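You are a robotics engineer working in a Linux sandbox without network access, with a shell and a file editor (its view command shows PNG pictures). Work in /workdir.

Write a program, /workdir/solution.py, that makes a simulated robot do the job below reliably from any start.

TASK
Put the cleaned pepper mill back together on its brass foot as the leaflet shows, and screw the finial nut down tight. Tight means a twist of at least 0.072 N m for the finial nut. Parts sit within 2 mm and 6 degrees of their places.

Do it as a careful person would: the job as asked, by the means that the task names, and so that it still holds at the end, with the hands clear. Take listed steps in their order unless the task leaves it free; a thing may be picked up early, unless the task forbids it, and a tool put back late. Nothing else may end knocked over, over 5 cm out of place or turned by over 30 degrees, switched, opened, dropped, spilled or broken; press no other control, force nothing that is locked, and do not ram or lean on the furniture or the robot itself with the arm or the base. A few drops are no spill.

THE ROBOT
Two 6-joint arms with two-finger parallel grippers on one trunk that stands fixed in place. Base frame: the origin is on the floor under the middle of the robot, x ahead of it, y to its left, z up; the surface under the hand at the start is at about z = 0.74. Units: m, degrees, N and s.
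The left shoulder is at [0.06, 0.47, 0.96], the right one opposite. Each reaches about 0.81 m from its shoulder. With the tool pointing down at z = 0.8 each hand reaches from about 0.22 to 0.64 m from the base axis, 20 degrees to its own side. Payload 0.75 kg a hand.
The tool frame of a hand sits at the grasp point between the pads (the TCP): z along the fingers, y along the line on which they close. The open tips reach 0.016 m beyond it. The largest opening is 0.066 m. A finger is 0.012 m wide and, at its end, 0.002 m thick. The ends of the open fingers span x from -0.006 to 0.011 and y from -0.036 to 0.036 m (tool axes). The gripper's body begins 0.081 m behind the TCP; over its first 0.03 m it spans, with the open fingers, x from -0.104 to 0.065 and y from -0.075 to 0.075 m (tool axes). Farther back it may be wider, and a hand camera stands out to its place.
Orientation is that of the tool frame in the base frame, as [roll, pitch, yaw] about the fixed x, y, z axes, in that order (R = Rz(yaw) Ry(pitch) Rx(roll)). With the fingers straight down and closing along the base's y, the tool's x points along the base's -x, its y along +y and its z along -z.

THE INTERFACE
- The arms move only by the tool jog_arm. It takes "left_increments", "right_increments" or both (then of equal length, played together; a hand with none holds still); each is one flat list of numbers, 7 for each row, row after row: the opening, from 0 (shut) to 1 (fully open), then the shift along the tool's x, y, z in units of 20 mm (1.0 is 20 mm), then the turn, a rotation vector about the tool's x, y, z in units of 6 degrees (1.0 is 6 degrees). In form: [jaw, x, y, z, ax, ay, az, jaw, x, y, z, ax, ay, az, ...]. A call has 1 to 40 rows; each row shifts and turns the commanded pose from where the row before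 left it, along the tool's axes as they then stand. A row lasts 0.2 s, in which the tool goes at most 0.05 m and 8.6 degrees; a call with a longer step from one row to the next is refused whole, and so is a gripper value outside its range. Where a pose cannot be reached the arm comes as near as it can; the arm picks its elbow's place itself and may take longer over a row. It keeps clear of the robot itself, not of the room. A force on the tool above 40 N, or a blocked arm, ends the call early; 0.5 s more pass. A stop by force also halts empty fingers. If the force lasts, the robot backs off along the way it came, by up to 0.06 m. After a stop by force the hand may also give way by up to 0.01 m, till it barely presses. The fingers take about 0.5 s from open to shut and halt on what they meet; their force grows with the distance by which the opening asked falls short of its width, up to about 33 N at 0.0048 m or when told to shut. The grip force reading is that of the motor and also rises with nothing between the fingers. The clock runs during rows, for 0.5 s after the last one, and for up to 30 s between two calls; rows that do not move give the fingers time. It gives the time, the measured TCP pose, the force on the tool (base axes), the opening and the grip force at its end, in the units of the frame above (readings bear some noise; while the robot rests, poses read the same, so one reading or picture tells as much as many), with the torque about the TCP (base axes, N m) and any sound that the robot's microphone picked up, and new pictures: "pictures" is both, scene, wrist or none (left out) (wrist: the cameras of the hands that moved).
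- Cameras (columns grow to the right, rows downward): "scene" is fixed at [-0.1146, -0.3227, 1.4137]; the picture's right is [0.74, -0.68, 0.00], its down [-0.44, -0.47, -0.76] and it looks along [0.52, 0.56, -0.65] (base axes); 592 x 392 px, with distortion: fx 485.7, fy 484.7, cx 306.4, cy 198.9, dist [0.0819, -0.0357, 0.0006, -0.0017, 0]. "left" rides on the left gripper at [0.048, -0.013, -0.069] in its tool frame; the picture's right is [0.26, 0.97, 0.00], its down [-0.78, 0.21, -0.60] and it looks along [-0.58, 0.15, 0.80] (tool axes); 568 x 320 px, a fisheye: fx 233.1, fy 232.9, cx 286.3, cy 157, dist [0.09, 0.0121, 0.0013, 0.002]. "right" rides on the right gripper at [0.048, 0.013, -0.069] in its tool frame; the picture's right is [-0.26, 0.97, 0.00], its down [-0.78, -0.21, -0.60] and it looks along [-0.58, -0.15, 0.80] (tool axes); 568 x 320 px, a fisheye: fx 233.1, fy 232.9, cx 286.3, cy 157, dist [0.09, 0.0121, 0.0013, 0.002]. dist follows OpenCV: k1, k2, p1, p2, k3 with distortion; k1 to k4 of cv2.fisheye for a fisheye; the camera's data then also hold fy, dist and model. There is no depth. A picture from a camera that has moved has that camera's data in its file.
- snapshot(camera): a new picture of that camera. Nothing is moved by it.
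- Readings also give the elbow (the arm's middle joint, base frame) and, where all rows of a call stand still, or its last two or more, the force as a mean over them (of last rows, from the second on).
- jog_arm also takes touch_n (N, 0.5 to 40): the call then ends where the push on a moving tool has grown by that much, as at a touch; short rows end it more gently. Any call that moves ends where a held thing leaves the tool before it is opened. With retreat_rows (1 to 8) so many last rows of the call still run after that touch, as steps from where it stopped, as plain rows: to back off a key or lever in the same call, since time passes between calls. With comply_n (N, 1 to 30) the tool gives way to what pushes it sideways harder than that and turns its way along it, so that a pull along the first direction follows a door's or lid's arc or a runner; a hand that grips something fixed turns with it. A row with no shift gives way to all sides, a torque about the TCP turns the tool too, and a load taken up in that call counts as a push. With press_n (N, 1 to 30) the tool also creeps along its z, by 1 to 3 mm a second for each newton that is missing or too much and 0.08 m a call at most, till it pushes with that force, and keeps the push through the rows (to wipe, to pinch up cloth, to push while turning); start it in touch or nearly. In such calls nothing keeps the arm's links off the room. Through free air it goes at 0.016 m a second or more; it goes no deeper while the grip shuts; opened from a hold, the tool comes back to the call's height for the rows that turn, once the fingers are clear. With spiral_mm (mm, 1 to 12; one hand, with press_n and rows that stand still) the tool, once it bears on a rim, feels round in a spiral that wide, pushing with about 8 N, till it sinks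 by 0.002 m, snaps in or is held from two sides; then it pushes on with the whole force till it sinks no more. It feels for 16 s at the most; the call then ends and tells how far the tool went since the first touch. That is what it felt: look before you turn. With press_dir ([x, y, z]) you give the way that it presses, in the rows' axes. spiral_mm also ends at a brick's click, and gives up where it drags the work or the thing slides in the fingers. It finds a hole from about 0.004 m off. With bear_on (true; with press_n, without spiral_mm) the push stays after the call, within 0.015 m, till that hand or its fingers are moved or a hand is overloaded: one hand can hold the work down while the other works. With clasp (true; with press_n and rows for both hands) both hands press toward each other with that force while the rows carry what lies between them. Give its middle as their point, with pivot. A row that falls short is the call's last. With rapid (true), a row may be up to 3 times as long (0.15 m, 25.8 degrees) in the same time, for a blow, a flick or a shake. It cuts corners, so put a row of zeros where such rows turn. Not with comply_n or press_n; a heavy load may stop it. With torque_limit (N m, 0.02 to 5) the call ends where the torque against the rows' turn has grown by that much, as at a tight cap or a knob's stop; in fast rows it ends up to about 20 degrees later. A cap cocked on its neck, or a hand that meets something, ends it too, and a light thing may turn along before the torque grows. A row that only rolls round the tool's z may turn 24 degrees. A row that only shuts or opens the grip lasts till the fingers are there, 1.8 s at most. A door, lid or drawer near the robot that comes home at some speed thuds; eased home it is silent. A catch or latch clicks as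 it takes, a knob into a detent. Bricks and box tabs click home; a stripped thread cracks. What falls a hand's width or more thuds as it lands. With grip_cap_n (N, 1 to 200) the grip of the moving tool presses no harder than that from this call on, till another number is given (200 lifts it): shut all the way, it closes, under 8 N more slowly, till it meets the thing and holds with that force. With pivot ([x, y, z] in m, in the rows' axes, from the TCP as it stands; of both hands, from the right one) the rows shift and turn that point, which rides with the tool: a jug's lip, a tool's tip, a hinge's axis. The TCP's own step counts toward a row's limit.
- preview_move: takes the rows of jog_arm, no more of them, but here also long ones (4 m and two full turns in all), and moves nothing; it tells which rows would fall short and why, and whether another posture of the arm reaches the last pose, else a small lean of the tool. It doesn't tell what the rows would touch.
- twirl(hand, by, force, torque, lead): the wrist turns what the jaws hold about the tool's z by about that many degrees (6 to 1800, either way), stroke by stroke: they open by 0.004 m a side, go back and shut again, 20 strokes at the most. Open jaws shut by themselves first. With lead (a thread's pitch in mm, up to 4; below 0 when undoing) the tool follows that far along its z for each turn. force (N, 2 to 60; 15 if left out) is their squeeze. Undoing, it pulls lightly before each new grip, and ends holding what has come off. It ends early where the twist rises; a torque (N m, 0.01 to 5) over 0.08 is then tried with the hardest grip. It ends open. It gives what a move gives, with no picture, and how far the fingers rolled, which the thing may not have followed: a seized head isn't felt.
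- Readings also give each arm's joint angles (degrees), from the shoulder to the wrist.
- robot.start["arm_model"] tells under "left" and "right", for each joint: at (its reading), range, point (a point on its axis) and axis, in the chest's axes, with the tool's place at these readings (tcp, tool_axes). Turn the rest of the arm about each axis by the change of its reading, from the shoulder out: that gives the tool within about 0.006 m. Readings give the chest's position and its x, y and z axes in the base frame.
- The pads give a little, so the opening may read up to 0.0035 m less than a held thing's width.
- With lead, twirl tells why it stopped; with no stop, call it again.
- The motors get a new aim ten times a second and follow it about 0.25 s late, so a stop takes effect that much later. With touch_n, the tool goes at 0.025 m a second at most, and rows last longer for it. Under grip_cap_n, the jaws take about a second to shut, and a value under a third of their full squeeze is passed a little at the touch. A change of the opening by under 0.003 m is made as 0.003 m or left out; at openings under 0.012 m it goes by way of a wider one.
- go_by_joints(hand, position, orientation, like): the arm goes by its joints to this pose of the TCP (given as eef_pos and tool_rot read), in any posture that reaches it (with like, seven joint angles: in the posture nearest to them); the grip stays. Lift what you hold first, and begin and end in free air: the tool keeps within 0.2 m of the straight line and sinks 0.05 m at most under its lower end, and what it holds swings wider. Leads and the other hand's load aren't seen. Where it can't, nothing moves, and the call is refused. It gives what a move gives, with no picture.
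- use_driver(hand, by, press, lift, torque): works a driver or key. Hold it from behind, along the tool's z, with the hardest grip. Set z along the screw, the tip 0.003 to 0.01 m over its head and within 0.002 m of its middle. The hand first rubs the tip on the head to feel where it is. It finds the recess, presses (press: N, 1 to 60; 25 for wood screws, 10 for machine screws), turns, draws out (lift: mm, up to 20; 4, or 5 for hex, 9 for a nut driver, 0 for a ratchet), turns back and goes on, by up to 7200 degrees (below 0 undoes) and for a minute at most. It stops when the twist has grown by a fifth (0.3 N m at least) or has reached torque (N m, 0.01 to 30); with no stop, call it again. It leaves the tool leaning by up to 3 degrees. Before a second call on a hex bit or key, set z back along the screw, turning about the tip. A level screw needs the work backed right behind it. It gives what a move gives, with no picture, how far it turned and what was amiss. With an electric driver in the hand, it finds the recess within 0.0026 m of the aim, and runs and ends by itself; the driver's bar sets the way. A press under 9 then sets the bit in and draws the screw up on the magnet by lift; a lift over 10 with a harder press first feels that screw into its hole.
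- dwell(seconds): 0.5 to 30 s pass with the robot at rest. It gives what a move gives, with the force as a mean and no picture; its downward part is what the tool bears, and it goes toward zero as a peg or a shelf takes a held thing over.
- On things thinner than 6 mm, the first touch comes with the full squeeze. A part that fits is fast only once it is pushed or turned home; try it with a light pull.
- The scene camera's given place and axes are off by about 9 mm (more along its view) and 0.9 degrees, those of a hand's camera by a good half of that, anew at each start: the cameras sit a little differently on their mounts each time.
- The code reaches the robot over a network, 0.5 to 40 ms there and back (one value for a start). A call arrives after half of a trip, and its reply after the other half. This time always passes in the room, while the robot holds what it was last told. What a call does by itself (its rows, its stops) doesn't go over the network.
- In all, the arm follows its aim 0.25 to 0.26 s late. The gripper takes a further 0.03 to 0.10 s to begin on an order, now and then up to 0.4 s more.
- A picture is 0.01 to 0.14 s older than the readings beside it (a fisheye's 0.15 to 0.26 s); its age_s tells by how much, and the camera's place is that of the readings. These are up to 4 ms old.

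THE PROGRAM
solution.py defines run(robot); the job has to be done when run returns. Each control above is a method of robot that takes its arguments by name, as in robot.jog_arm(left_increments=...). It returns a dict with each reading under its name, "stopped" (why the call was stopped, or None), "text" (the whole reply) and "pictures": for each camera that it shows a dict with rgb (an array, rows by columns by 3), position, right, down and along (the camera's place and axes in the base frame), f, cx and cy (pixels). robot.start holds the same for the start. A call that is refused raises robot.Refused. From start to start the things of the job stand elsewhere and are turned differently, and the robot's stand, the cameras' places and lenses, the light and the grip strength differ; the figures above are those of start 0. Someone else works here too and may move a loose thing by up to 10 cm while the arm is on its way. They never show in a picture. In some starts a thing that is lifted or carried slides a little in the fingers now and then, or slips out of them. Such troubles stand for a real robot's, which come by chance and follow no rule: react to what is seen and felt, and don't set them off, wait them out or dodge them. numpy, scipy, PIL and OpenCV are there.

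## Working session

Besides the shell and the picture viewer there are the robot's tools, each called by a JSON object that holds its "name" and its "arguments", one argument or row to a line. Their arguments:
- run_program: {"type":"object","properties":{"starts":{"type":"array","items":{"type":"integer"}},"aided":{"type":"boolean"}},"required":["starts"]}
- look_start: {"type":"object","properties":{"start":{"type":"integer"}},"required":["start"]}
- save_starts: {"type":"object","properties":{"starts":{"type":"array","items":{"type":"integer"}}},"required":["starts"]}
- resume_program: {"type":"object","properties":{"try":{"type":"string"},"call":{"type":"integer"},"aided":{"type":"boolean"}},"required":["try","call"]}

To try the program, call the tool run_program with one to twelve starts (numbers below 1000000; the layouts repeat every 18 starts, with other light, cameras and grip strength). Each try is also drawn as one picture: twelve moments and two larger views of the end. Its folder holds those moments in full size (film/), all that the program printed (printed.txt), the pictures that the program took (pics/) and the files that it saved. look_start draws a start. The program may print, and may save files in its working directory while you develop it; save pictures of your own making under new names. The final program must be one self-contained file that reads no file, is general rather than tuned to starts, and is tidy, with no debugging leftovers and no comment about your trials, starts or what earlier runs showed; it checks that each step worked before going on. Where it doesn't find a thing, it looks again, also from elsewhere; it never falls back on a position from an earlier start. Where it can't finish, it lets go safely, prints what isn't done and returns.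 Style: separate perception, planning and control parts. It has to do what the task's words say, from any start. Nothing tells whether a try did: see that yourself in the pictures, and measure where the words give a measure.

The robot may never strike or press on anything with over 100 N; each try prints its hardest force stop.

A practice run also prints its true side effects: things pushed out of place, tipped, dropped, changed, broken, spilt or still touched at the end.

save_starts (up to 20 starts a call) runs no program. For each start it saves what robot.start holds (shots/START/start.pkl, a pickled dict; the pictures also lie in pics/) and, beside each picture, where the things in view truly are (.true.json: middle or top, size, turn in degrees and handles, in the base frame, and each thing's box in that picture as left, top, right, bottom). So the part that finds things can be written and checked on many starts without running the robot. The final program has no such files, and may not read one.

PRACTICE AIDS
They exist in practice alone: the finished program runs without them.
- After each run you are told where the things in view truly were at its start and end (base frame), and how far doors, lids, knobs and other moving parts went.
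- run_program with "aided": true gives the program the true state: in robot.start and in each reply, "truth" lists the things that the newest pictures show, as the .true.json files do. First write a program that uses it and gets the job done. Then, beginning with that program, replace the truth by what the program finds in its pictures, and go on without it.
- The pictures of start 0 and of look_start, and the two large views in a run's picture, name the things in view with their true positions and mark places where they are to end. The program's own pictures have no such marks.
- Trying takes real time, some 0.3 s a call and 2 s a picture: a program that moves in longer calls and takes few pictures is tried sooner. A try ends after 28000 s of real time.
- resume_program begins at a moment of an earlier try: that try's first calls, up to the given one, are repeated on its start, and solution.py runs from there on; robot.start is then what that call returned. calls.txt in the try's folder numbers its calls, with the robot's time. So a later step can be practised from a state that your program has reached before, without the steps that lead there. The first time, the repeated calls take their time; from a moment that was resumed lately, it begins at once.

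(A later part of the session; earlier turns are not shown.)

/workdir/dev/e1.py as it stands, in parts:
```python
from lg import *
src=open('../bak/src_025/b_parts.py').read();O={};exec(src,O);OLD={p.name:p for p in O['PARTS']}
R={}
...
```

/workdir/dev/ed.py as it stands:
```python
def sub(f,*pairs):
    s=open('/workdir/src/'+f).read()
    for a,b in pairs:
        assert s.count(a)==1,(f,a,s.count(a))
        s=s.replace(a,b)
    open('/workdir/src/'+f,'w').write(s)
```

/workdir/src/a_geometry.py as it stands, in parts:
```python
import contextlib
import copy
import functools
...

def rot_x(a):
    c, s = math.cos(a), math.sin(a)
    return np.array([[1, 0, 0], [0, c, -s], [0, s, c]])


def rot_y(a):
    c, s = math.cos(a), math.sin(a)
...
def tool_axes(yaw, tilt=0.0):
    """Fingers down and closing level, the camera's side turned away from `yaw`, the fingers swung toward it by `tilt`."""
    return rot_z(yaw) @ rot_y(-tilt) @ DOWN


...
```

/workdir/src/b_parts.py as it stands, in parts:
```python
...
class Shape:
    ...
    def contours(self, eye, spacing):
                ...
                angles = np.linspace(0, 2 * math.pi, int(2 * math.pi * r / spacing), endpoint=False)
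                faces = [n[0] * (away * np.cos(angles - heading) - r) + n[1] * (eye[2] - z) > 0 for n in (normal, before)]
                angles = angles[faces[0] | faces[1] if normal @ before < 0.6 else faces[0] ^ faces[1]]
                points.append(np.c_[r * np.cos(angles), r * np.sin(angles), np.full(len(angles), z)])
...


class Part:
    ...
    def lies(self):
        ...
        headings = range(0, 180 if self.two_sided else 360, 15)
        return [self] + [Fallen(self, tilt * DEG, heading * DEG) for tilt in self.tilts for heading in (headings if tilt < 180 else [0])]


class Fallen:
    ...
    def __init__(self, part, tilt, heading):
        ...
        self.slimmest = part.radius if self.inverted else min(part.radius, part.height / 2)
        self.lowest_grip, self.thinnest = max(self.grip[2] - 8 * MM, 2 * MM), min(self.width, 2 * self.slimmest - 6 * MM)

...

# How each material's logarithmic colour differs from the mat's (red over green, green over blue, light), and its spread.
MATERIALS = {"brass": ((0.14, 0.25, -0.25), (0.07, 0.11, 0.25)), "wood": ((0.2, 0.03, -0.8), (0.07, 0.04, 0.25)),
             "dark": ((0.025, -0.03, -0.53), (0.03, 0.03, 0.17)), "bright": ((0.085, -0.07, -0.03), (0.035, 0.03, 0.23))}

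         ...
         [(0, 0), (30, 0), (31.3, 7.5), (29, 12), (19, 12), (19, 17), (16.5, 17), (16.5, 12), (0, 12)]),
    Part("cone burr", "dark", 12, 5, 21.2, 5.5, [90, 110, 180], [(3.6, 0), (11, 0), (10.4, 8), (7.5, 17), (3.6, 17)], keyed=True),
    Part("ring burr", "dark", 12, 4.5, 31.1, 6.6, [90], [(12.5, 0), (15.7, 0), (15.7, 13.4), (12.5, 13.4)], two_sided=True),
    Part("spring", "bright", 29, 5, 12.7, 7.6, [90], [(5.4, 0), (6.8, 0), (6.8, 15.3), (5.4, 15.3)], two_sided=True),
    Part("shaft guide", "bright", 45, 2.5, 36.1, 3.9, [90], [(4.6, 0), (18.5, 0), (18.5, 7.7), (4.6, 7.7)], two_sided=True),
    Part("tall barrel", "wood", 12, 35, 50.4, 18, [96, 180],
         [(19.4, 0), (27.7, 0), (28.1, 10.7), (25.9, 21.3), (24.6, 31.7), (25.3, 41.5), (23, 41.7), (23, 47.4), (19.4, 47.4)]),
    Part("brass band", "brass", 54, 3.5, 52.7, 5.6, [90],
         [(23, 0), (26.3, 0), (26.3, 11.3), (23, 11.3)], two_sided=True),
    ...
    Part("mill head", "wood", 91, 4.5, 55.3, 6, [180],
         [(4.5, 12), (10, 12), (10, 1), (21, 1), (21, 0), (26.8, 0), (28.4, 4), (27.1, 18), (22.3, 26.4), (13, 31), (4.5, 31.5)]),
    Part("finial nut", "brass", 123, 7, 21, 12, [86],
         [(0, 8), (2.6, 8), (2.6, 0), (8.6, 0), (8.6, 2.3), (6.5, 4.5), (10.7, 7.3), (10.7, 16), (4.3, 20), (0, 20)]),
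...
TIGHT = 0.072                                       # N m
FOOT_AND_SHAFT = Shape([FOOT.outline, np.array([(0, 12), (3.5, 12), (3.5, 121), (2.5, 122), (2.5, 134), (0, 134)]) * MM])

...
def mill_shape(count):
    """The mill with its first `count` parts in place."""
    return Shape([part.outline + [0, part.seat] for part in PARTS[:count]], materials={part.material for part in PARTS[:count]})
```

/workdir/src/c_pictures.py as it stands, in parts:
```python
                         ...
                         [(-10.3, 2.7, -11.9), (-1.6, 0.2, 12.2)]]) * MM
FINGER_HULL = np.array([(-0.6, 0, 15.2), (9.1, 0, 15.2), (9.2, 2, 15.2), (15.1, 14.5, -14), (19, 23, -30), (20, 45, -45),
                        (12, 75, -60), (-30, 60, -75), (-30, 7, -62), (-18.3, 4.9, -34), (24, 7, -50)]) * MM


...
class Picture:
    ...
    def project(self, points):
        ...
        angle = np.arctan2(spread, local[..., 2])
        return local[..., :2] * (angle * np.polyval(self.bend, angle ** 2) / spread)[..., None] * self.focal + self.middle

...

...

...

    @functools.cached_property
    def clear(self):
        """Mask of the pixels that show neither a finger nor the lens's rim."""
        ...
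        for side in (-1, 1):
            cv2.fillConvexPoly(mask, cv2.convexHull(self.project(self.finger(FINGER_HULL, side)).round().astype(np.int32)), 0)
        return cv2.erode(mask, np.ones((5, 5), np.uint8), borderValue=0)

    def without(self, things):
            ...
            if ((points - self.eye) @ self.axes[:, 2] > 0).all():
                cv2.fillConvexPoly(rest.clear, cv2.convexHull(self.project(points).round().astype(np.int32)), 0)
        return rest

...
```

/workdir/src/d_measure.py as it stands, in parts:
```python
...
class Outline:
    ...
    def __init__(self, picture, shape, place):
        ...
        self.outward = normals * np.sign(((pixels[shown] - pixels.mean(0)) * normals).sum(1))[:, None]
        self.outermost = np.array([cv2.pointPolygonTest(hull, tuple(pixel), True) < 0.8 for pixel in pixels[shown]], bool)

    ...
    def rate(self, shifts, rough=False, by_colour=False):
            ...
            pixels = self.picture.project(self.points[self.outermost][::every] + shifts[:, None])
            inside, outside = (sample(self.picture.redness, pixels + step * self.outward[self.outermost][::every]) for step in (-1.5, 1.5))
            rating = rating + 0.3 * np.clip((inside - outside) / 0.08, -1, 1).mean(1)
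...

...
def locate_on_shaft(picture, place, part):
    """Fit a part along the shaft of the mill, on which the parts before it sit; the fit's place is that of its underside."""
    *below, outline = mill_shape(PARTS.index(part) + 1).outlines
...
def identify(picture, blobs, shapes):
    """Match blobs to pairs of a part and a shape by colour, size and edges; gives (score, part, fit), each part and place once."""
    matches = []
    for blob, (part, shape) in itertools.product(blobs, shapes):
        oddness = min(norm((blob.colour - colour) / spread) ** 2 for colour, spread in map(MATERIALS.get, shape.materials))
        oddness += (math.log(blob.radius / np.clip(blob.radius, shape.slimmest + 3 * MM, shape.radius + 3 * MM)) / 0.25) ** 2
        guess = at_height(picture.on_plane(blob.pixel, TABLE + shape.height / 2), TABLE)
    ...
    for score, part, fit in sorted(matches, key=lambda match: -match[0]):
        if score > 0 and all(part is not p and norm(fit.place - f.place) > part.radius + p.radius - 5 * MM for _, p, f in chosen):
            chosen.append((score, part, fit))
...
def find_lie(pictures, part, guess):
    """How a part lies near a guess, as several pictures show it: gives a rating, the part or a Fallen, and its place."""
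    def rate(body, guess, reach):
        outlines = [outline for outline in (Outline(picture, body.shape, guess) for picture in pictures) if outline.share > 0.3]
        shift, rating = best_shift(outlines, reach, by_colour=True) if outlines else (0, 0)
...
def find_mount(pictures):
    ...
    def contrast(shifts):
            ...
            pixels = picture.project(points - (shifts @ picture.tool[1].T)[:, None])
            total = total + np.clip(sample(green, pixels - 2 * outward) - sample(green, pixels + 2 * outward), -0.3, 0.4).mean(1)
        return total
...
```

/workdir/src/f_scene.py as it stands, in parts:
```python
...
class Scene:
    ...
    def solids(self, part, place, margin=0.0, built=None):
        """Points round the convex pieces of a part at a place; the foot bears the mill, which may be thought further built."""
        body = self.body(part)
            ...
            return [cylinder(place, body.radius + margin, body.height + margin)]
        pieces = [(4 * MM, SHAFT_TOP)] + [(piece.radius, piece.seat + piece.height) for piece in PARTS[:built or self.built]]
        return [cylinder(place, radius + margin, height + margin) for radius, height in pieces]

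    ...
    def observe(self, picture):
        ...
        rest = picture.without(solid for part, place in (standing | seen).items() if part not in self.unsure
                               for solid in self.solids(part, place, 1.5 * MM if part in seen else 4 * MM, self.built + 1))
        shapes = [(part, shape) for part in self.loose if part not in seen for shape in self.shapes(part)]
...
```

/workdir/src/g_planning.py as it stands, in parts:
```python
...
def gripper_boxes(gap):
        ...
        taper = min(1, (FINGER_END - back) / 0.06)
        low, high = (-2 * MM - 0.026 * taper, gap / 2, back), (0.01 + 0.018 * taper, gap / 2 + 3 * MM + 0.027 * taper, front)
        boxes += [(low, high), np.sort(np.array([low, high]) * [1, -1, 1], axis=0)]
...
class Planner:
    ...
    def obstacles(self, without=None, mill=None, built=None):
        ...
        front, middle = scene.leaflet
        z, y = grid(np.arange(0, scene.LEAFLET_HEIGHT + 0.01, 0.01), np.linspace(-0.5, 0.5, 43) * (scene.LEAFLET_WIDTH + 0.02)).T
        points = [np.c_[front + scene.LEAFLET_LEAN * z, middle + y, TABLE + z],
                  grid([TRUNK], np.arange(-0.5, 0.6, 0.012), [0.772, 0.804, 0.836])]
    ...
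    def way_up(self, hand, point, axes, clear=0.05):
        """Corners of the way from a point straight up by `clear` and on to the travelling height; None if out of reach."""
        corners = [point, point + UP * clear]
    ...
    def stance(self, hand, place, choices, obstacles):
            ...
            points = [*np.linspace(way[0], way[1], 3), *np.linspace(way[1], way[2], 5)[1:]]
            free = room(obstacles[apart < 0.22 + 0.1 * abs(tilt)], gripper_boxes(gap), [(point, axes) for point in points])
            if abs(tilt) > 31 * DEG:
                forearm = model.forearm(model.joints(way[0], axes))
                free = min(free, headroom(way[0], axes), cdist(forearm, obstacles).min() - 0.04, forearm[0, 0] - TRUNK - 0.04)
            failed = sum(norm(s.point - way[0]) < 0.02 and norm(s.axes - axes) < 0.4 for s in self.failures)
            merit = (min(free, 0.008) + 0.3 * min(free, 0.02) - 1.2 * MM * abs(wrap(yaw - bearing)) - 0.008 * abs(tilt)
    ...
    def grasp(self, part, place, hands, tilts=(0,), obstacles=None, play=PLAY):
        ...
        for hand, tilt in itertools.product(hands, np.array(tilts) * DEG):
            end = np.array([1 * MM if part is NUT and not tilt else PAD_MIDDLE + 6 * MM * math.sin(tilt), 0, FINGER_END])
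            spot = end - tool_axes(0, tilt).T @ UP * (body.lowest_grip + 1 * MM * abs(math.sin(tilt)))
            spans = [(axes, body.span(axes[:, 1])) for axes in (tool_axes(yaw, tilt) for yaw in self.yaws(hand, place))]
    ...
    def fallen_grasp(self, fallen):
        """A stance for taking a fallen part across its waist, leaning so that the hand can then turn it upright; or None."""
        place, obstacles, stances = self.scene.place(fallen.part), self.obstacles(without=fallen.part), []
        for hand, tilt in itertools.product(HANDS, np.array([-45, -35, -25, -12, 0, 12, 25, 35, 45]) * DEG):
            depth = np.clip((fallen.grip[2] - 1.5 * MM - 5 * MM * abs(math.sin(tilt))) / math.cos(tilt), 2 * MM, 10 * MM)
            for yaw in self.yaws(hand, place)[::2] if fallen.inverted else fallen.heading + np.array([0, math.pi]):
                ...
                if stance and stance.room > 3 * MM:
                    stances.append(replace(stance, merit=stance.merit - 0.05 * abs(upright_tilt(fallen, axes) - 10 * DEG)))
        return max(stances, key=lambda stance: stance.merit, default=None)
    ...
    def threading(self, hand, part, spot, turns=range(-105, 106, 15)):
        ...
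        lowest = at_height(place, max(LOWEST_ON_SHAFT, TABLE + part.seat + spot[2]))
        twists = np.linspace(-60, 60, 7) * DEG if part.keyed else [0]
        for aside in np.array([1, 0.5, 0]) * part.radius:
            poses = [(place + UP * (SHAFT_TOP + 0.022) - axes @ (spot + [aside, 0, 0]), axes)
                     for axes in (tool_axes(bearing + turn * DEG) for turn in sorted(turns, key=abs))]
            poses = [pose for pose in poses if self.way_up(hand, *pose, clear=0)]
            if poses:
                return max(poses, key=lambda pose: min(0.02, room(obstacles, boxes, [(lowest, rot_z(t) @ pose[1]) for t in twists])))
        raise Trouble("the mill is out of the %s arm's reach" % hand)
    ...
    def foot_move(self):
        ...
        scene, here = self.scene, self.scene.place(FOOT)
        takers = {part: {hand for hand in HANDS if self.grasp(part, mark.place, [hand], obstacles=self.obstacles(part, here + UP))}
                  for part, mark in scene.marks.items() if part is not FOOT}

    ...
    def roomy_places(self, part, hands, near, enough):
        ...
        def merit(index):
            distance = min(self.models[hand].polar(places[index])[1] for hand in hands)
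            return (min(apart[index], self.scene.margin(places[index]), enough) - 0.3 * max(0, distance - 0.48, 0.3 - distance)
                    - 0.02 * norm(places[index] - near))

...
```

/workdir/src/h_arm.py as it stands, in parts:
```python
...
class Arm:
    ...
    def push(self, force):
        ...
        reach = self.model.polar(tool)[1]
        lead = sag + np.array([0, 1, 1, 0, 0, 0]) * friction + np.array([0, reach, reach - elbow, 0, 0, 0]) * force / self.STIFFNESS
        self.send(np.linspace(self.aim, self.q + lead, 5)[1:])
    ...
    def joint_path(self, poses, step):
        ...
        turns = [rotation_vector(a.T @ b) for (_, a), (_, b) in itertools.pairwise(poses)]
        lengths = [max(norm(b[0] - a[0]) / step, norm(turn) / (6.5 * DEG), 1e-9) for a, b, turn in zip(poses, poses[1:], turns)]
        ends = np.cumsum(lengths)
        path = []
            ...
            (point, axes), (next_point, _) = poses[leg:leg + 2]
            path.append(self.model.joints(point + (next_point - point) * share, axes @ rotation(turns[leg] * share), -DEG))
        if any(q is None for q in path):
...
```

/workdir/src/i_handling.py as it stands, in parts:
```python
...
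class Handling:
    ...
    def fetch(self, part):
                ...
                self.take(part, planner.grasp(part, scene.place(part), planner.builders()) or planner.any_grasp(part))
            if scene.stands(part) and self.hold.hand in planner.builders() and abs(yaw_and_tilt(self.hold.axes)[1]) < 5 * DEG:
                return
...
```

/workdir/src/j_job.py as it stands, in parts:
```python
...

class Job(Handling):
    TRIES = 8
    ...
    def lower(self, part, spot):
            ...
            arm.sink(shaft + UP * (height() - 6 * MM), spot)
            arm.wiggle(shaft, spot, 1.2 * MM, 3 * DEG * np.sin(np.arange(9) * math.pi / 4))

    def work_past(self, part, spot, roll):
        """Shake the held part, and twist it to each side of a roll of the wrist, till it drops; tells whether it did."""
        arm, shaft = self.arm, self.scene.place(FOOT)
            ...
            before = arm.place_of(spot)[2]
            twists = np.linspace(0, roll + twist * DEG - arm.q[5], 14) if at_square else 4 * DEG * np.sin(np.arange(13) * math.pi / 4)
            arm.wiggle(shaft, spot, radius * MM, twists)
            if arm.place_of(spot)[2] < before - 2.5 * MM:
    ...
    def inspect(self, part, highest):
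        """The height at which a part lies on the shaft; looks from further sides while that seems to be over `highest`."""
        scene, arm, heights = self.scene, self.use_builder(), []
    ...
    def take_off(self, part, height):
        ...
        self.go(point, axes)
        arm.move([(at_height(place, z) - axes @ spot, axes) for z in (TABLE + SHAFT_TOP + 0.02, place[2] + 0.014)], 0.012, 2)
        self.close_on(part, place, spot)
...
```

```bash
cd /workdir/dev; python - <<'E'
from ed import sub
sub('a_geometry.py',
('''import contextlib
''','''"""Put the pepper mill together on its foot and screw the finial nut tight.

The hands' cameras find the parts by their outlines, and the same sightings calibrate the arms. Each part is then
threaded over the shaft in the leaflet's order and checked in a picture. A step that goes wrong is begun anew.
"""
import contextlib
'''),
('''def rot_x(a):
    c, s = math.cos(a), math.sin(a)
    return np.array([[1, 0, 0], [0, c, -s], [0, s, c]])


''',''),
('''"""Fingers down and closing level, the camera's side turned away from `yaw`, the fingers swung toward it by `tilt`."""''',
 '''"""Fingers down and closing level, the camera's side away from `yaw`, the fingers swung toward it by `tilt`."""'''))
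sub('b_parts.py',
('''(eye[2] - z) > 0 for n in (normal, before)]''','''(eye[2] - z) > 0
                         for n in (normal, before)]'''),
('''for tilt in self.tilts for heading in (headings''','''for tilt in self.tilts
                         for heading in (headings'''),
('''        self.lowest_grip, self.thinnest = max(self.grip[2] - 8 * MM, 2 * MM), min(self.width, 2 * self.slimmest - 6 * MM)''',
'''        self.lowest_grip = max(self.grip[2] - 8 * MM, 2 * MM)
        self.thinnest = min(self.width, 2 * self.slimmest - 6 * MM)'''),
('''# How each material's logarithmic colour differs from the mat's (red over green, green over blue, light), and its spread.
MATERIALS = {"brass": ((0.14, 0.25, -0.25), (0.07, 0.11, 0.25)), "wood": ((0.2, 0.03, -0.8), (0.07, 0.04, 0.25)),
             "dark": ((0.025, -0.03, -0.53), (0.03, 0.03, 0.17)), "bright": (''','''# How a material's logarithmic colour differs from the mat's (red over green, green over blue, light), and its spread.
MATERIALS = {"brass": ((0.14, 0.25, -0.25), (0.07, 0.11, 0.25)),
             "wood": ((0.2, 0.03, -0.8), (0.07, 0.04, 0.25)),
             "dark": ((0.025, -0.03, -0.53), (0.03, 0.03, 0.17)),
             "bright": ('''),
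('[90, 110, 180], [(3.6','[90, 110, 180],\n         [(3.6'),
('6.6, [90], [(12.5','6.6, [90],\n         [(12.5'),
('7.6, [90], [(5.4','7.6, [90],\n         [(5.4'),
('3.9, [90], [(4.6','3.9, [90],\n         [(4.6'),
('(25.3, 41.5), (23, 41.7), (23, 47.4)','(25.3, 41.5), (23, 41.7),\n          (23, 47.4)'),
('(27.1, 18), (22.3, 26.4), (13, 31)','(27.1, 18), (22.3, 26.4),\n          (13, 31)'),
('''FOOT_AND_SHAFT = Shape([FOOT.outline, np.array([(0, 12), (3.5, 12), (3.5, 121), (2.5, 122), (2.5, 134), (0, 134)]) * MM])''',
'''SHAFT_OUTLINE = np.array([(0, 12), (3.5, 12), (3.5, 121), (2.5, 122), (2.5, 134), (0, 134)]) * MM
FOOT_AND_SHAFT = Shape([FOOT.outline, SHAFT_OUTLINE])'''),
('''    return Shape([part.outline + [0, part.seat] for part in PARTS[:count]], materials={part.material for part in PARTS[:count]})''',
'''    parts = PARTS[:count]
    return Shape([part.outline + [0, part.seat] for part in parts], materials={part.material for part in parts})'''))
sub('c_pictures.py',
('''(19, 23, -30), (20, 45, -45),
                        (12, 75, -60), (-30, 60, -75), (-30, 7, -62), (-18.3, 4.9, -34), (24, 7, -50)]) * MM''','''(19, 23, -30),
                        (20, 45, -45), (12, 75, -60), (-30, 60, -75), (-30, 7, -62), (-18.3, 4.9, -34),
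                        (24, 7, -50)]) * MM'''),
('''        return local[..., :2] * (angle * np.polyval(self.bend, angle ** 2) / spread)[..., None] * self.focal + self.middle''',
'''        scale = angle * np.polyval(self.bend, angle ** 2) / spread
        return local[..., :2] * scale[..., None] * self.focal + self.middle'''),
('''            cv2.fillConvexPoly(mask, cv2.convexHull(self.project(self.finger(FINGER_HULL, side)).round().astype(np.int32)), 0)''',
'''            self.blank(mask, self.finger(FINGER_HULL, side))'''),
('''                cv2.fillConvexPoly(rest.clear, cv2.convexHull(self.project(points).round().astype(np.int32)), 0)''',
'''                self.blank(rest.clear, points)'''),
('''    @functools.cached_property
    def clear(self):''','''    def blank(self, mask, points):
        cv2.fillConvexPoly(mask, cv2.convexHull(self.project(points).round().astype(np.int32)), 0)

    @functools.cached_property
    def clear(self):'''))
sub('d_measure.py',
('''np.array([cv2.pointPolygonTest(hull, tuple(pixel), True) < 0.8 for pixel in pixels[shown]], bool)''',
 '''np.array([cv2.pointPolygonTest(hull, tuple(pixel), True) for pixel in pixels[shown]]) < 0.8'''),
('''            inside, outside = (sample(self.picture.redness, pixels + step * self.outward[self.outermost][::every]) for step in (-1.5, 1.5))''',
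'''            outward = self.outward[self.outermost][::every]
            inside, outside = (sample(self.picture.redness, pixels + step * outward) for step in (-1.5, 1.5))'''),
('''"""Fit a part along the shaft of the mill, on which the parts before it sit; the fit's place is that of its underside."""''',
 '''"""Fit a part along the shaft, on which the parts before it sit; the fit's place is that of its underside."""'''),
('''"""Match blobs to pairs of a part and a shape by colour, size and edges; gives (score, part, fit), each part and place once."""''',
 '''"""Match blobs to (part, shape) by colour, size and edges; gives (score, part, fit), each part and place once."""'''),
('''        oddness = min(norm((blob.colour - colour) / spread) ** 2 for colour, spread in map(MATERIALS.get, shape.materials))
        oddness += (math.log(blob.radius / np.clip(blob.radius, shape.slimmest + 3 * MM, shape.radius + 3 * MM)) / 0.25) ** 2''',
'''        size = math.log(blob.radius / np.clip(blob.radius, shape.slimmest + 3 * MM, shape.radius + 3 * MM)) / 0.25
        tint = min(norm((blob.colour - colour) / spread) for colour, spread in map(MATERIALS.get, shape.materials))
        oddness = tint ** 2 + size ** 2'''),
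('''        if score > 0 and all(part is not p and norm(fit.place - f.place) > part.radius + p.radius - 5 * MM for _, p, f in chosen):''',
'''        if score > 0 and all(part is not other and norm(fit.place - found.place) > part.radius + other.radius - 5 * MM
                             for _, other, found in chosen):'''),
('''"""How a part lies near a guess, as several pictures show it: gives a rating, the part or a Fallen, and its place."""''',
 '''"""How several pictures show a part to lie near a guess: gives a rating, the part or a Fallen, and its place."""'''),
('''        outlines = [outline for outline in (Outline(picture, body.shape, guess) for picture in pictures) if outline.share > 0.3]''',
'''        outlines = [Outline(picture, body.shape, guess) for picture in pictures]
        outlines = [outline for outline in outlines if outline.share > 0.3]'''),
('''            total = total + np.clip(sample(green, pixels - 2 * outward) - sample(green, pixels + 2 * outward), -0.3, 0.4).mean(1)''',
'''            step = sample(green, pixels - 2 * outward) - sample(green, pixels + 2 * outward)
            total = total + np.clip(step, -0.3, 0.4).mean(1)'''))
sub('f_scene.py',
('''"""Points round the convex pieces of a part at a place; the foot bears the mill, which may be thought further built."""''',
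 '''"""Points round the convex pieces of a part; the foot bears the mill, which may be thought further built."""'''),
('''        pieces = [(4 * MM, SHAFT_TOP)] + [(piece.radius, piece.seat + piece.height) for piece in PARTS[:built or self.built]]
        return [cylinder(place, radius + margin, height + margin) for radius, height in pieces]''',
'''        pieces = [(piece.radius, piece.seat + piece.height) for piece in PARTS[:built or self.built]]
        return [cylinder(place, radius + margin, height + margin) for radius, height in [(4 * MM, SHAFT_TOP), *pieces]]'''),
('''for solid in self.solids(part, place, 1.5 * MM if part in seen else 4 * MM, self.built + 1))''',
 '''for solid in self.solids(part, place, (1.5 if part in seen else 4) * MM, self.built + 1))'''))
sub('g_planning.py',
('''        low, high = (-2 * MM - 0.026 * taper, gap / 2, back), (0.01 + 0.018 * taper, gap / 2 + 3 * MM + 0.027 * taper, front)''',
'''        low = (-2 * MM - 0.026 * taper, gap / 2, back)
        high = (0.01 + 0.018 * taper, gap / 2 + 3 * MM + 0.027 * taper, front)'''),
('''        z, y = grid(np.arange(0, scene.LEAFLET_HEIGHT + 0.01, 0.01), np.linspace(-0.5, 0.5, 43) * (scene.LEAFLET_WIDTH + 0.02)).T''',
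'''        z, y = grid(np.arange(0, scene.LEAFLET_HEIGHT + 0.01, 0.01),
                    np.linspace(-0.5, 0.5, 43) * (scene.LEAFLET_WIDTH + 0.02)).T'''),
('''"""Corners of the way from a point straight up by `clear` and on to the travelling height; None if out of reach."""''',
 '''"""Corners of the way straight up by `clear` and on to the travelling height; None if it is out of reach."""'''),
('''            free = room(obstacles[apart < 0.22 + 0.1 * abs(tilt)], gripper_boxes(gap), [(point, axes) for point in points])''',
'''            near = obstacles[apart < 0.22 + 0.1 * abs(tilt)]
            free = room(near, gripper_boxes(gap), [(point, axes) for point in points])'''),
('''cdist(forearm, obstacles).min() - 0.04, forearm[0, 0]''','''cdist(forearm, obstacles).min() - 0.04,
                           forearm[0, 0]'''),
('''            end = np.array([1 * MM if part is NUT and not tilt else PAD_MIDDLE + 6 * MM * math.sin(tilt), 0, FINGER_END])
''','''            across = 1 * MM if part is NUT and not tilt else PAD_MIDDLE + 6 * MM * math.sin(tilt)
            end = np.array([across, 0, FINGER_END])
'''),
('''"""A stance for taking a fallen part across its waist, leaning so that the hand can then turn it upright; or None."""''',
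 '''"""A stance for taking a fallen part across its waist, leaning so that it can then be turned up; or None."""'''),
('''            depth = np.clip((fallen.grip[2] - 1.5 * MM - 5 * MM * abs(math.sin(tilt))) / math.cos(tilt), 2 * MM, 10 * MM)''',
'''            below = fallen.grip[2] - 1.5 * MM - 5 * MM * abs(math.sin(tilt))
            depth = np.clip(below / math.cos(tilt), 2 * MM, 10 * MM)'''),
('''                    stances.append(replace(stance, merit=stance.merit - 0.05 * abs(upright_tilt(fallen, axes) - 10 * DEG)))''',
'''                    stance.merit -= 0.05 * abs(upright_tilt(fallen, axes) - 10 * DEG)
                    stances.append(stance)'''),
('''        twists = np.linspace(-60, 60, 7) * DEG if part.keyed else [0]
''','''        twists = np.linspace(-60, 60, 7) * DEG if part.keyed else [0]

        def merit(pose):
            return min(0.02, room(obstacles, boxes, [(lowest, rot_z(twist) @ pose[1]) for twist in twists]))

'''),
('''max(poses, key=lambda pose: min(0.02, room(obstacles, boxes, [(lowest, rot_z(t) @ pose[1]) for t in twists])))''','''max(poses, key=merit)'''),
('''{hand for hand in HANDS if self.grasp(part, mark.place, [hand], obstacles=self.obstacles(part, here + UP))}''',
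'''{hand for hand in HANDS
                         if self.grasp(part, mark.place, [hand], obstacles=self.obstacles(part, here + UP))}'''),
('''enough) - 0.3 * max(0, distance - 0.48, 0.3 - distance)
                    - 0.02''','''enough)
                    - 0.3 * max(0, distance - 0.48, 0.3 - distance) - 0.02'''))
sub('h_arm.py',
('''        lead = sag + np.array([0, 1, 1, 0, 0, 0]) * friction + np.array([0, reach, reach - elbow, 0, 0, 0]) * force / self.STIFFNESS''',
'''        levers = np.array([0, reach, reach - elbow, 0, 0, 0])
        lead = sag + np.array([0, 1, 1, 0, 0, 0]) * friction + levers * force / self.STIFFNESS'''),
('''1e-9) for a, b, turn in zip''','''1e-9)
                   for a, b, turn in zip'''),
('''            path.append(self.model.joints(point + (next_point - point) * share, axes @ rotation(turns[leg] * share), -DEG))''',
'''            pose = point + (next_point - point) * share, axes @ rotation(turns[leg] * share)
            path.append(self.model.joints(*pose, margin=-DEG))'''))
sub('i_handling.py',
('''            if scene.stands(part) and self.hold.hand in planner.builders() and abs(yaw_and_tilt(self.hold.axes)[1]) < 5 * DEG:''',
'''            upright = scene.stands(part) and abs(yaw_and_tilt(self.hold.axes)[1]) < 5 * DEG
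            if upright and self.hold.hand in planner.builders():'''))
sub('j_job.py',
('''"""Shake the held part, and twist it to each side of a roll of the wrist, till it drops; tells whether it did."""''',
 '''"""Shake the held part and twist it to each side of a roll of the wrist till it drops; tells whether it did."""'''),
('''            twists = np.linspace(0, roll + twist * DEG - arm.q[5], 14) if at_square else 4 * DEG * np.sin(np.arange(13) * math.pi / 4)
''','''            twists = np.linspace(0, roll + twist * DEG - arm.q[5], 14) if at_square else rocking(4 * DEG, 13)
'''),
('''3 * DEG * np.sin(np.arange(9) * math.pi / 4))''','''rocking(3 * DEG, 9))'''),
('''class Job(Handling):''','''def rocking(angle, count):
    """Twists that swing to and fro by an angle."""
    return angle * np.sin(np.arange(count) * math.pi / 4)


class Job(Handling):'''),
('''"""The height at which a part lies on the shaft; looks from further sides while that seems to be over `highest`."""''',
 '''"""The height at which a part lies on the shaft; looks from further sides while that seems over `highest`."""'''),
('''        arm.move([(at_height(place, z) - axes @ spot, axes) for z in (TABLE + SHAFT_TOP + 0.02, place[2] + 0.014)], 0.012, 2)''',
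'''        levels = TABLE + SHAFT_TOP + 0.02, place[2] + 0.014
        arm.move([(at_height(place, z) - axes @ spot, axes) for z in levels], step=0.012, rest=2)'''))
E
cd ..; python dev/build.py final; awk 'length>120{print FILENAME":"FNR":"$0}' solution.py; python -c "
import ast;ast.parse(open('solution.py').read())
import solution;print('ok')"; sed -n '/^def rocking/,/def insist/p;/----- the nut/,$p' solution.py
```

```text
ok
def rocking(angle, count):
    """Twists that swing to and fro by an angle."""
    return angle * np.sin(np.arange(count) * math.pi / 4)


class Job(Handling):
    TRIES = 8
    HARDEST_GRIP = 60
    STROKE, STROKES = 160, 18       # the wrist rolls so many degrees to each side, so many times at most
    # Shake (mm) and roll (degrees) with which a square hole is searched for the shaft's square.
    TWISTS = [(1.0, 25), (1.0, 50), (1.2, 0), (1.2, -25), (1.2, -50), (1.8, -25), (1.8, 0), (1.8, 25), (1.8, 50)]
    PULL = 50                       # degrees by which the wrist rolls with one grip once the nut is on its seat
    TIP_DRAG = 0.12                 # N m, the most that the fingertips take up as they rub on the head
    SEATED = 3.5 * MM               # a part that is seen to lie higher than this doesn't sit

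    def __init__(self, robot):
        super().__init__(robot)
        self.site = None            # where the foot is being carried
        self.threaded = None        # the last part that a hand has felt go over the shaft
        self.turns = 0.0            # of the nut
        self.snug = False           # the nut has met its seat
        self.felt = []              # for each pull since then, whether the wrist has felt the full twist

    @property
    def tight(self):
        """The full twist has been felt twice; as the pads and the mat yield under it, four more pulls have followed."""
        return sum(self.felt) >= 2 and any(self.felt[:-4])

    def run(self):
        try:
            self.insist(self.survey)
            self.insist(self.place_foot)
            for part in PARTS[1:]:
                self.insist(self.fit, part)
            self.insist(self.tighten)
            self.insist(self.park)
            print("The mill is together and its nut is tight.")
        except Trouble as trouble:
            self.give_up(trouble)

    def insist(self, step, *arguments):
    # ----- the nut

    def tighten(self):
        """Turn the nut stroke by stroke till the wrist feels that it is tight."""
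        scene = self.scene
        self.find(FOOT)
        arm = self.use_builder()
        spot = np.array([0.7 * MM, 0, FINGER_END + NUT.grip[2]])
        point, axes = self.planner.threading(arm.hand, NUT, spot, [self.STROKE])
        arm.jaw = opening(NUT.width) / FULL_GAP
        self.go(point, axes)
        place = self.sight(FOOT, scene.place(FOOT))
        for _ in range(self.STROKES):
            if self.tight:
                break
            place = at_height(place, TABLE + max(NUT.seat, NUT_RESTS - PITCH * self.turns))
            arm.line(place + UP * 8 * MM - axes @ spot, axes, rest=2)
            fit = locate(arm.picture(), NUT.shape, place, 6 * MM)
            if fit.absent:
                raise Trouble("the %s is not on the shaft" % NUT.name)
            self.close_on(NUT, fit.place, spot, self.HARDEST_GRIP)
            if self.snug:
                self.draw_tight(spot)
            else:
                self.stroke()
            place = arm.place_of(spot)
            scene.renew(FOOT, place)
            self.let_go(opening(NUT.width))
            if not self.tight:
                arm.roll(self.STROKE * DEG)
                arm.sync()
        if not self.tight:
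            raise Trouble("the %s doesn't get tight" % NUT.name)
        arm.line(at_height(arm.pose[0], 0.92), rest=2)
        if self.inspect(NUT, NUT.seat + self.SEATED) > NUT.seat + self.SEATED:
            raise Trouble("the %s has bound above its seat" % NUT.name)

    def stroke(self):
        """Run the held nut down through the wrist's range, or till it meets its seat."""
        arm, start = self.arm, self.arm.q[5]
        arm.push(4)
        stopped = arm.roll(max(-self.STROKE * DEG, start - (NUT_TURNS - self.turns) * 2 * math.pi), torque_limit=0.05)
        self.turns += (start - arm.q[5]) / (2 * math.pi)
        self.snug = self.turns > NUT_TURNS - (0.75 if stopped else 0.05)

    def draw_tight(self, spot):
        """Turn the held nut on against its seat, and note whether the wrist feels the twist that is asked for.

        The mill stands free and takes a twist only as far as a push gives it friction on the mat. Such a push would
        slide the fingers down the nut, so their tips are set on the head first.
        """
        arm = self.arm
        arm.relax()
        arm.open(NUT.width + 5 * MM)
        arm.sink(at_height(arm.place_of(spot), TABLE + NUT.seat - NUT.grip[2] - 4 * MM), spot)
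        arm.push(3)
        arm.grip(self.HARDEST_GRIP)
        end = arm.aim[5] - self.PULL * DEG

        def twist(limit):
            arm.push(14)
            return arm.roll(end, 2 * DEG, torque_limit=limit + self.TIP_DRAG)

        self.felt.append(twist(TIGHT))
        if self.felt[-1]:
            twist(4 * TIGHT)


def run(robot):
    Job(robot).run()
```

```bash
cd /workdir; cp solution.py bak/solution_055.py; rm -rf bak/src_055; cp -r src bak/src_055; df -h /workdir | tail -1
```

```text
/dev/vda        252G  6.4G   75G   8% /
```

{"name": "run_program", "arguments": {
  "starts": [45,46,47,48,49,50]
}}

```text
start 45: the program ran to its end; ended at 973 s after 680 calls; force stops 0; side effects: none; picture: runs/055_start45/film.png
truly, at the start (base frame, m): mill foot middle [0.514, 0.109, 0.807], turned 105.0 degrees; cone burr middle [0.464, -0.013, 0.749], turned -139.0 degrees; ring burr middle [0.402, 0.025, 0.747], turned 134.0 degrees; spring middle [0.352, 0.061, 0.748], turned -91.0 degrees; shaft guide middle [0.527, 0.018, 0.744], turned 50.0 degrees; tall barrel middle [0.398, 0.251, 0.764], turned -172.0 degrees; brass band middle [0.327, -0.142, 0.746], turned -107.0 degrees; short barrel middle [0.435, -0.081, 0.754], turned 0.0 degrees; drive plate middle [0.431, 0.117, 0.746], turned -180.0 degrees; mill head middle [0.35, 0.351, 0.756], turned 124.0 degrees; finial nut middle [0.286, 0.435, 0.75], turned 39.0 degrees; pepper mill leaflet middle [0.674, 0.14, 0.873], turned -90.0 degrees; blue napkin middle [0.4, -0.411, 0.759], its own corners [[0.316, -0.414, 0.75], [0.394, -0.519, 0.742], [0.442, -0.312, 0.76], [0.369, -0.293, 0.743]], 21% lying open
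truly, at the end (base frame, m): mill foot middle [0.279, 0.003, 0.807], turned 37.0 degrees; tall barrel middle [0.279, 0.003, 0.776], turned 111.0 degrees; brass band middle [0.279, 0.003, 0.8], turned -138.0 degrees; short barrel middle [0.279, 0.002, 0.815], turned -26.0 degrees; mill head middle [0.279, 0.003, 0.847], turned 32.0 degrees; finial nut middle [0.279, 0.003, 0.873], turned -14.0 degrees; blue napkin middle [0.4, -0.411, 0.759], its own corners [[0.316, -0.414, 0.75], [0.394, -0.519, 0.742], [0.442, -0.312, 0.76], [0.369, -0.293, 0.743]], 21% lying open
The mill is together and its nut is tight.

start 46: the program ran to its end; ended at 1059 s after 733 calls; force stops 0; side effects: none; picture: runs/055_start46/film.png
truly, at the start (base frame, m): mill foot middle [0.294, -0.085, 0.807], turned -21.0 degrees; cone burr middle [0.356, 0.029, 0.749], turned 101.0 degrees; ring burr middle [0.465, 0.098, 0.747], turned 130.0 degrees; spring middle [0.319, 0.003, 0.748], turned -96.0 degrees; shaft guide middle [0.46, 0.182, 0.744], turned -124.0 degrees; tall barrel middle [0.511, 0.278, 0.764], turned 8.0 degrees; brass band middle [0.467, -0.122, 0.746], turned 9.0 degrees; short barrel middle [0.531, -0.034, 0.754], turned 166.0 degrees; drive plate middle [0.311, 0.107, 0.746], turned -93.0 degrees; mill head middle [0.434, 0.383, 0.756], turned -130.0 degrees; finial nut middle [0.46, 0.028, 0.75], turned -168.0 degrees; blue napkin middle [0.4, -0.411, 0.759], its own corners [[0.316, -0.414, 0.75], [0.394, -0.519, 0.742], [0.442, -0.312, 0.76], [0.369, -0.293, 0.743]], 21% lying open
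truly, at the end (base frame, m): mill foot middle [0.285, 0.213, 0.807], turned -64.0 degrees; tall barrel middle [0.285, 0.213, 0.776], turned -50.0 degrees; brass band middle [0.285, 0.213, 0.8], turned -6.0 degrees; short barrel middle [0.285, 0.213, 0.815], turned 161.0 degrees; mill head middle [0.285, 0.213, 0.847], turned 139.0 degrees; finial nut middle [0.285, 0.213, 0.873], turned -138.0 degrees; blue napkin middle [0.4, -0.411, 0.759], its own corners [[0.316, -0.414, 0.75], [0.394, -0.519, 0.742], [0.442, -0.312, 0.76], [0.369, -0.293, 0.743]], 21% lying open
The mill is together and its nut is tight.

start 47: the program ran to its end; ended at 920 s after 623 calls; force stops 0; side effects: none; picture: runs/055_start47/film.png
truly, at the start (base frame, m): mill foot middle [0.292, 0.012, 0.807], turned -49.0 degrees; cone burr middle [0.236, 0.173, 0.749], turned 69.0 degrees; ring burr middle [0.276, 0.095, 0.747], turned -86.0 degrees; spring middle [0.418, 0.132, 0.748], turned -10.0 degrees; shaft guide middle [0.337, 0.162, 0.744], turned -101.0 degrees; tall barrel middle [0.251, 0.323, 0.764], turned 82.0 degrees; brass band middle [0.297, -0.148, 0.746], turned 12.0 degrees; short barrel middle [0.395, -0.065, 0.754], turned 131.0 degrees; drive plate middle [0.222, 0.247, 0.746], turned 171.0 degrees; mill head middle [0.339, 0.285, 0.756], turned 63.0 degrees; finial nut middle [0.433, 0.31, 0.75], turned 32.0 degrees; pepper mill leaflet middle [0.574, 0.14, 0.873], turned -90.0 degrees
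truly, at the end (base frame, m): mill foot middle [0.294, 0.026, 0.807], turned -135.0 degrees; tall barrel middle [0.293, 0.026, 0.776], turned 92.0 degrees; brass band middle [0.293, 0.026, 0.8], turned -72.0 degrees; short barrel middle [0.293, 0.026, 0.815], turned 48.0 degrees; mill head middle [0.294, 0.026, 0.847], turned -54.0 degrees; finial nut middle [0.294, 0.026, 0.873], turned 50.0 degrees; blue napkin middle [0.3, -0.411, 0.759], its own corners [[0.216, -0.414, 0.75], [0.294, -0.519, 0.742], [0.342, -0.312, 0.76], [0.269, -0.293, 0.743]], 21% lying open; folded orange t-shirt middle [0.262, 0.815, 0.771], turned -89.0 degrees; folded orange t-shirt middle [0.265, 0.819, 0.75], turned -91.0 degrees
The mill is together and its nut is tight.

start 48: the program ran to its end; ended at 1031 s after 700 calls; force stops 0; side effects: none; picture: runs/055_start48/film.png
truly, at the start (base frame, m): mill foot middle [0.438, 0.183, 0.807], turned 86.0 degrees; cone burr middle [0.263, 0.445, 0.749], turned -163.0 degrees; ring burr middle [0.312, -0.102, 0.747], turned 120.0 degrees; spring middle [0.465, 0.268, 0.748], turned -137.0 degrees; shaft guide middle [0.444, 0.107, 0.744], turned 112.0 degrees; tall barrel middle [0.372, 0.453, 0.764], turned 114.0 degrees; brass band middle [0.27, 0.03, 0.746], turned -20.0 degrees; short barrel middle [0.475, -0.107, 0.754], turned 150.0 degrees; drive plate middle [0.349, 0.299, 0.746], turned -10.0 degrees; mill head middle [0.312, 0.222, 0.756], turned 98.0 degrees; finial nut middle [0.348, -0.029, 0.75], turned 134.0 degrees; pepper mill leaflet middle [0.606, 0.199, 0.873], turned -91.0 degrees; blue napkin middle [0.35, -0.411, 0.759], its own corners [[0.266, -0.413, 0.75], [0.344, -0.519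, 0.742], [0.392, -0.312, 0.76], [0.32, -0.293, 0.743]], 21% lying open
truly, at the end (base frame, m): mill foot middle [0.424, 0.19, 0.807], turned 6.0 degrees; tall barrel middle [0.423, 0.19, 0.776], turned -16.0 degrees; brass band middle [0.423, 0.19, 0.8], turned -105.0 degrees; short barrel middle [0.423, 0.189, 0.815], turned 92.0 degrees; mill head middle [0.423, 0.19, 0.847], turned 36.0 degrees; finial nut middle [0.424, 0.19, 0.873], turned 113.0 degrees; blue napkin middle [0.35, -0.411, 0.759], its own corners [[0.266, -0.413, 0.75], [0.344, -0.519, 0.742], [0.392, -0.312, 0.76], [0.32, -0.293, 0.743]], 21% lying open
Trying again, since the left arm stopped: stopped in row 5 (left hand): the held thing left the tool; the commanded pose is now the measured one.
The mill is together and its nut is tight.

start 49: the program ran to its end; ended at 1194 s after 765 calls; force stops 0; side effects: none; picture: runs/055_start49/film.png
truly, at the start (base frame, m): mill foot middle [0.444, 0.077, 0.807], turned -33.0 degrees; cone burr middle [0.463, 0.162, 0.749], turned 61.0 degrees; ring burr middle [0.232, -0.036, 0.747], turned -77.0 degrees; spring middle [0.453, 0.373, 0.748], turned -167.0 degrees; shaft guide middle [0.305, 0.139, 0.744], turned 67.0 degrees; tall barrel middle [0.28, 0.233, 0.764], turned -15.0 degrees; brass band middle [0.382, 0.188, 0.746], turned 30.0 degrees; short barrel middle [0.455, -0.096, 0.754], turned 108.0 degrees; drive plate middle [0.519, -0.174, 0.746], turned -111.0 degrees; mill head middle [0.349, 0.406, 0.756], turned -34.0 degrees; finial nut middle [0.371, 0.046, 0.75], turned -2.0 degrees; pepper mill leaflet middle [0.62, 0.087, 0.873], turned -90.0 degrees; blue napkin middle [0.35, -0.461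, 0.759], its own corners [[0.266, -0.464, 0.75], [0.344, -0.569, 0.742], [0.392, -0.362, 0.76], [0.319, -0.343, 0.743]], 21% lying open
truly, at the end (base frame, m): mill foot middle [0.244, 0.066, 0.807], turned 111.0 degrees; tall barrel middle [0.244, 0.066, 0.776], turned -159.0 degrees; brass band middle [0.243, 0.067, 0.8], turned -119.0 degrees; short barrel middle [0.244, 0.067, 0.815], turned -175.0 degrees; mill head middle [0.243, 0.065, 0.847], turned 132.0 degrees; finial nut middle [0.244, 0.066, 0.873], turned -168.0 degrees; blue napkin middle [0.35, -0.461, 0.759], its own corners [[0.266, -0.464, 0.75], [0.344, -0.569, 0.742], [0.392, -0.362, 0.76], [0.319, -0.343, 0.743]], 21% lying open; folded orange t-shirt middle [0.312, 0.765, 0.771], turned -89.0 degrees; folded orange t-shirt middle [0.315, 0.769, 0.75], turned -91.0 degrees
Trying again, since the cone burr is not where it was.
Trying again, since the cone burr is not where it was.
Trying again, since the cone burr is not where it was.
Trying again, since the spring is not where it was.
The mill is together and its nut is tight.

start 50: the program ran to its end; ended at 922 s after 640 calls; force stops 0; side effects: none; picture: runs/055_start50/film.png
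truly, at the start (base frame, m): mill foot middle [0.469, 0.142, 0.807], turned 101.0 degrees; cone burr middle [0.405, 0.235, 0.749], turned -35.0 degrees; ring burr middle [0.456, 0.047, 0.747], turned 87.0 degrees; spring middle [0.401, -0.001, 0.748], turned 68.0 degrees; shaft guide middle [0.479, 0.233, 0.744], turned 116.0 degrees; tall barrel middle [0.388, 0.316, 0.764], turned 168.0 degrees; brass band middle [0.326, -0.037, 0.746], turned 115.0 degrees; short barrel middle [0.349, 0.148, 0.754], turned 96.0 degrees; drive plate middle [0.46, -0.068, 0.746], turned -9.0 degrees; mill head middle [0.497, 0.341, 0.756], turned -81.0 degrees; finial nut middle [0.456, 0.432, 0.75], turned -141.0 degrees; pepper mill leaflet middle [0.656, 0.103, 0.873], turned -90.0 degrees
truly, at the end (base frame, m): mill foot middle [0.456, 0.149, 0.807], turned 50.0 degrees; tall barrel middle [0.455, 0.149, 0.776], turned 98.0 degrees; brass band middle [0.455, 0.149, 0.8], turned 82.0 degrees; short barrel middle [0.455, 0.15, 0.815], turned 52.0 degrees; mill head middle [0.456, 0.149, 0.847], turned 166.0 degrees; finial nut middle [0.456, 0.149, 0.873], turned 150.0 degrees; blue napkin middle [0.4, -0.411, 0.759], its own corners [[0.316, -0.414, 0.75], [0.394, -0.519, 0.742], [0.442, -0.312, 0.76], [0.369, -0.293, 0.743]], 21% lying open
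The mill is together and its nut is tight.
```

View /workdir/runs/055_start49/film.png

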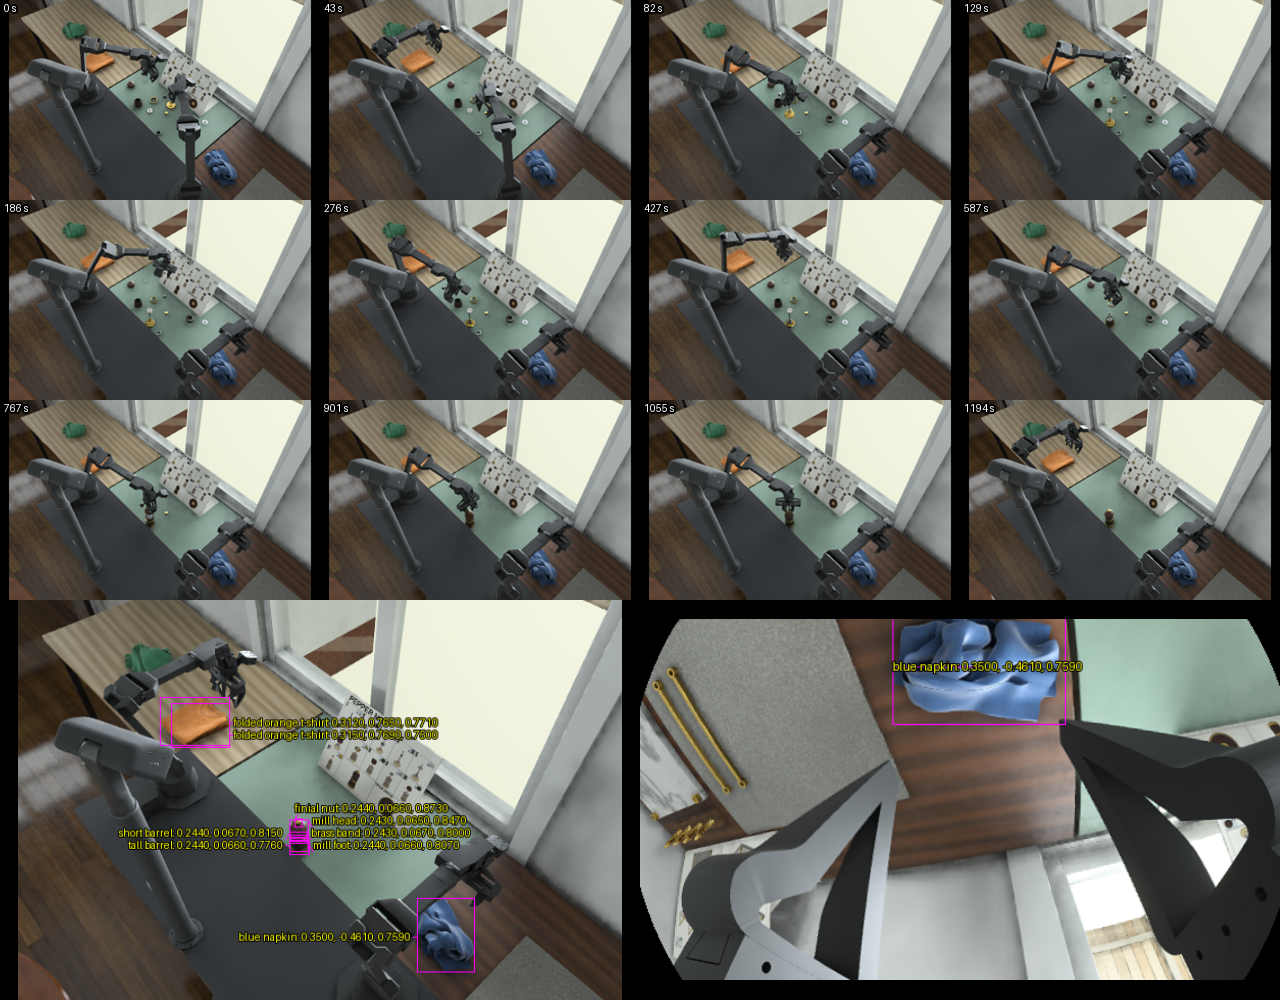

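```bash
cd /workdir; ls runs/055_start49 runs/055_start49/film; ls runs/055_start49/pics | head -100 | grep png | tr '\n' ' '; sed -n 1,3p runs/055_start49/calls.txt | cut -c1-200; sed -n 45,130p runs/055_start49/calls.txt | cut -c1-70
```

```text
runs/055_start49:
calls.txt
film
film.png
pics
printed.txt
solution.py

runs/055_start49/film:
00_0s.png
01_43s.png
02_82s.png
03_129s.png
04_186s.png
05_276s.png
06_427s.png
07_587s.png
08_767s.png
09_901s.png
10_1055s.png
11_1194s.png
000_left.png 000_right.png 000_scene.png 007_left.png 009_left.png 012_left.png 014_left.png 017_left.png 019_left.png 021_left.png 024_left.png 026_left.png 028_left.png 030_left.png 034_right.png 036_right.png 039_right.png 041_right.png 043_right.png 046_right.png 048_right.png 050_right.png 052_right.png 059_left.png 061_left.png 070_left.png 082_left.png 083_left.png 088_left.png 094_left.png 099_left.png 103_left.png 108_left.png 113_left.png 118_left.png 124_left.png 128_left.png 133_left.png 138_left.png 143_left.png 148_left.png 153_left.png 158_left.png 162_left.png 167_left.png 171_left.png 176_left.png 178_left.png 181_left.png 187_left.png 1 0.8 s go_by_joints
2 3.1 s jog_arm
3 3.8 s go_by_joints
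45 52.9 s snapshot
46 56.9 s jog_arm
47 65.6 s jog_arm
48 66.3 s go_by_joints
49 67.7 s jog_arm
50 67.7 s snapshot
51 69.6 s jog_arm
52 69.6 s snapshot
53 70.7 s jog_arm
54 71.6 s jog_arm
55 72.8 s jog_arm
56 73.7 s jog_arm
57 74.6 s jog_arm
58 76.8 s jog_arm
59 76.8 s snapshot
60 78.8 s jog_arm
61 81.6 s jog_arm
62 82.3 s go_by_joints
63 83.6 s jog_arm
64 85.2 s jog_arm
65 86.5 s jog_arm
66 87.4 s jog_arm
67 88.8 s jog_arm
68 90.7 s jog_arm
69 90.7 s snapshot
70 90.9 s snapshot
71 94.3 s jog_arm
72 95.0 s go_by_joints
73 97.0 s jog_arm
74 97.0 s snapshot
75 98.1 s jog_arm
76 99.2 s jog_arm
77 103.2 s jog_arm
78 103.9 s go_by_joints
79 103.9 s snapshot
80 107.7 s jog_arm
81 108.4 s go_by_joints
82 110.1 s jog_arm
83 110.2 s snapshot
84 112.8 s jog_arm
85 113.5 s go_by_joints
86 115.7 s jog_arm
87 115.7 s snapshot
88 121.6 s jog_arm
89 122.3 s go_by_joints
90 124.4 s jog_arm
91 124.5 s snapshot
92 129.5 s jog_arm
93 130.2 s go_by_joints
94 132.4 s jog_arm
95 132.4 s snapshot
96 140.1 s jog_arm
97 140.8 s go_by_joints
98 142.7 s jog_arm
99 142.7 s snapshot
100 143.9 s jog_arm
101 144.8 s jog_arm
102 148.7 s jog_arm
103 149.5 s go_by_joints
104 149.5 s snapshot
105 152.2 s jog_arm
106 153.0 s go_by_joints
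107 154.7 s jog_arm
108 154.8 s snapshot
109 157.4 s jog_arm
110 158.1 s go_by_joints
111 160.3 s jog_arm
112 160.3 s snapshot
113 166.3 s jog_arm
114 167.1 s go_by_joints
115 169.2 s jog_arm
116 169.2 s snapshot
117 174.0 s jog_arm
118 174.7 s go_by_joints
119 176.8 s jog_arm
120 176.8 s snapshot
121 186.5 s jog_arm
122 187.2 s go_by_joints
123 189.2 s jog_arm
124 189.2 s snapshot
125 190.3 s jog_arm
126 191.4 s jog_arm
127 195.4 s jog_arm
128 196.1 s go_by_joints
129 196.2 s snapshot
130 200.9 s jog_arm
```

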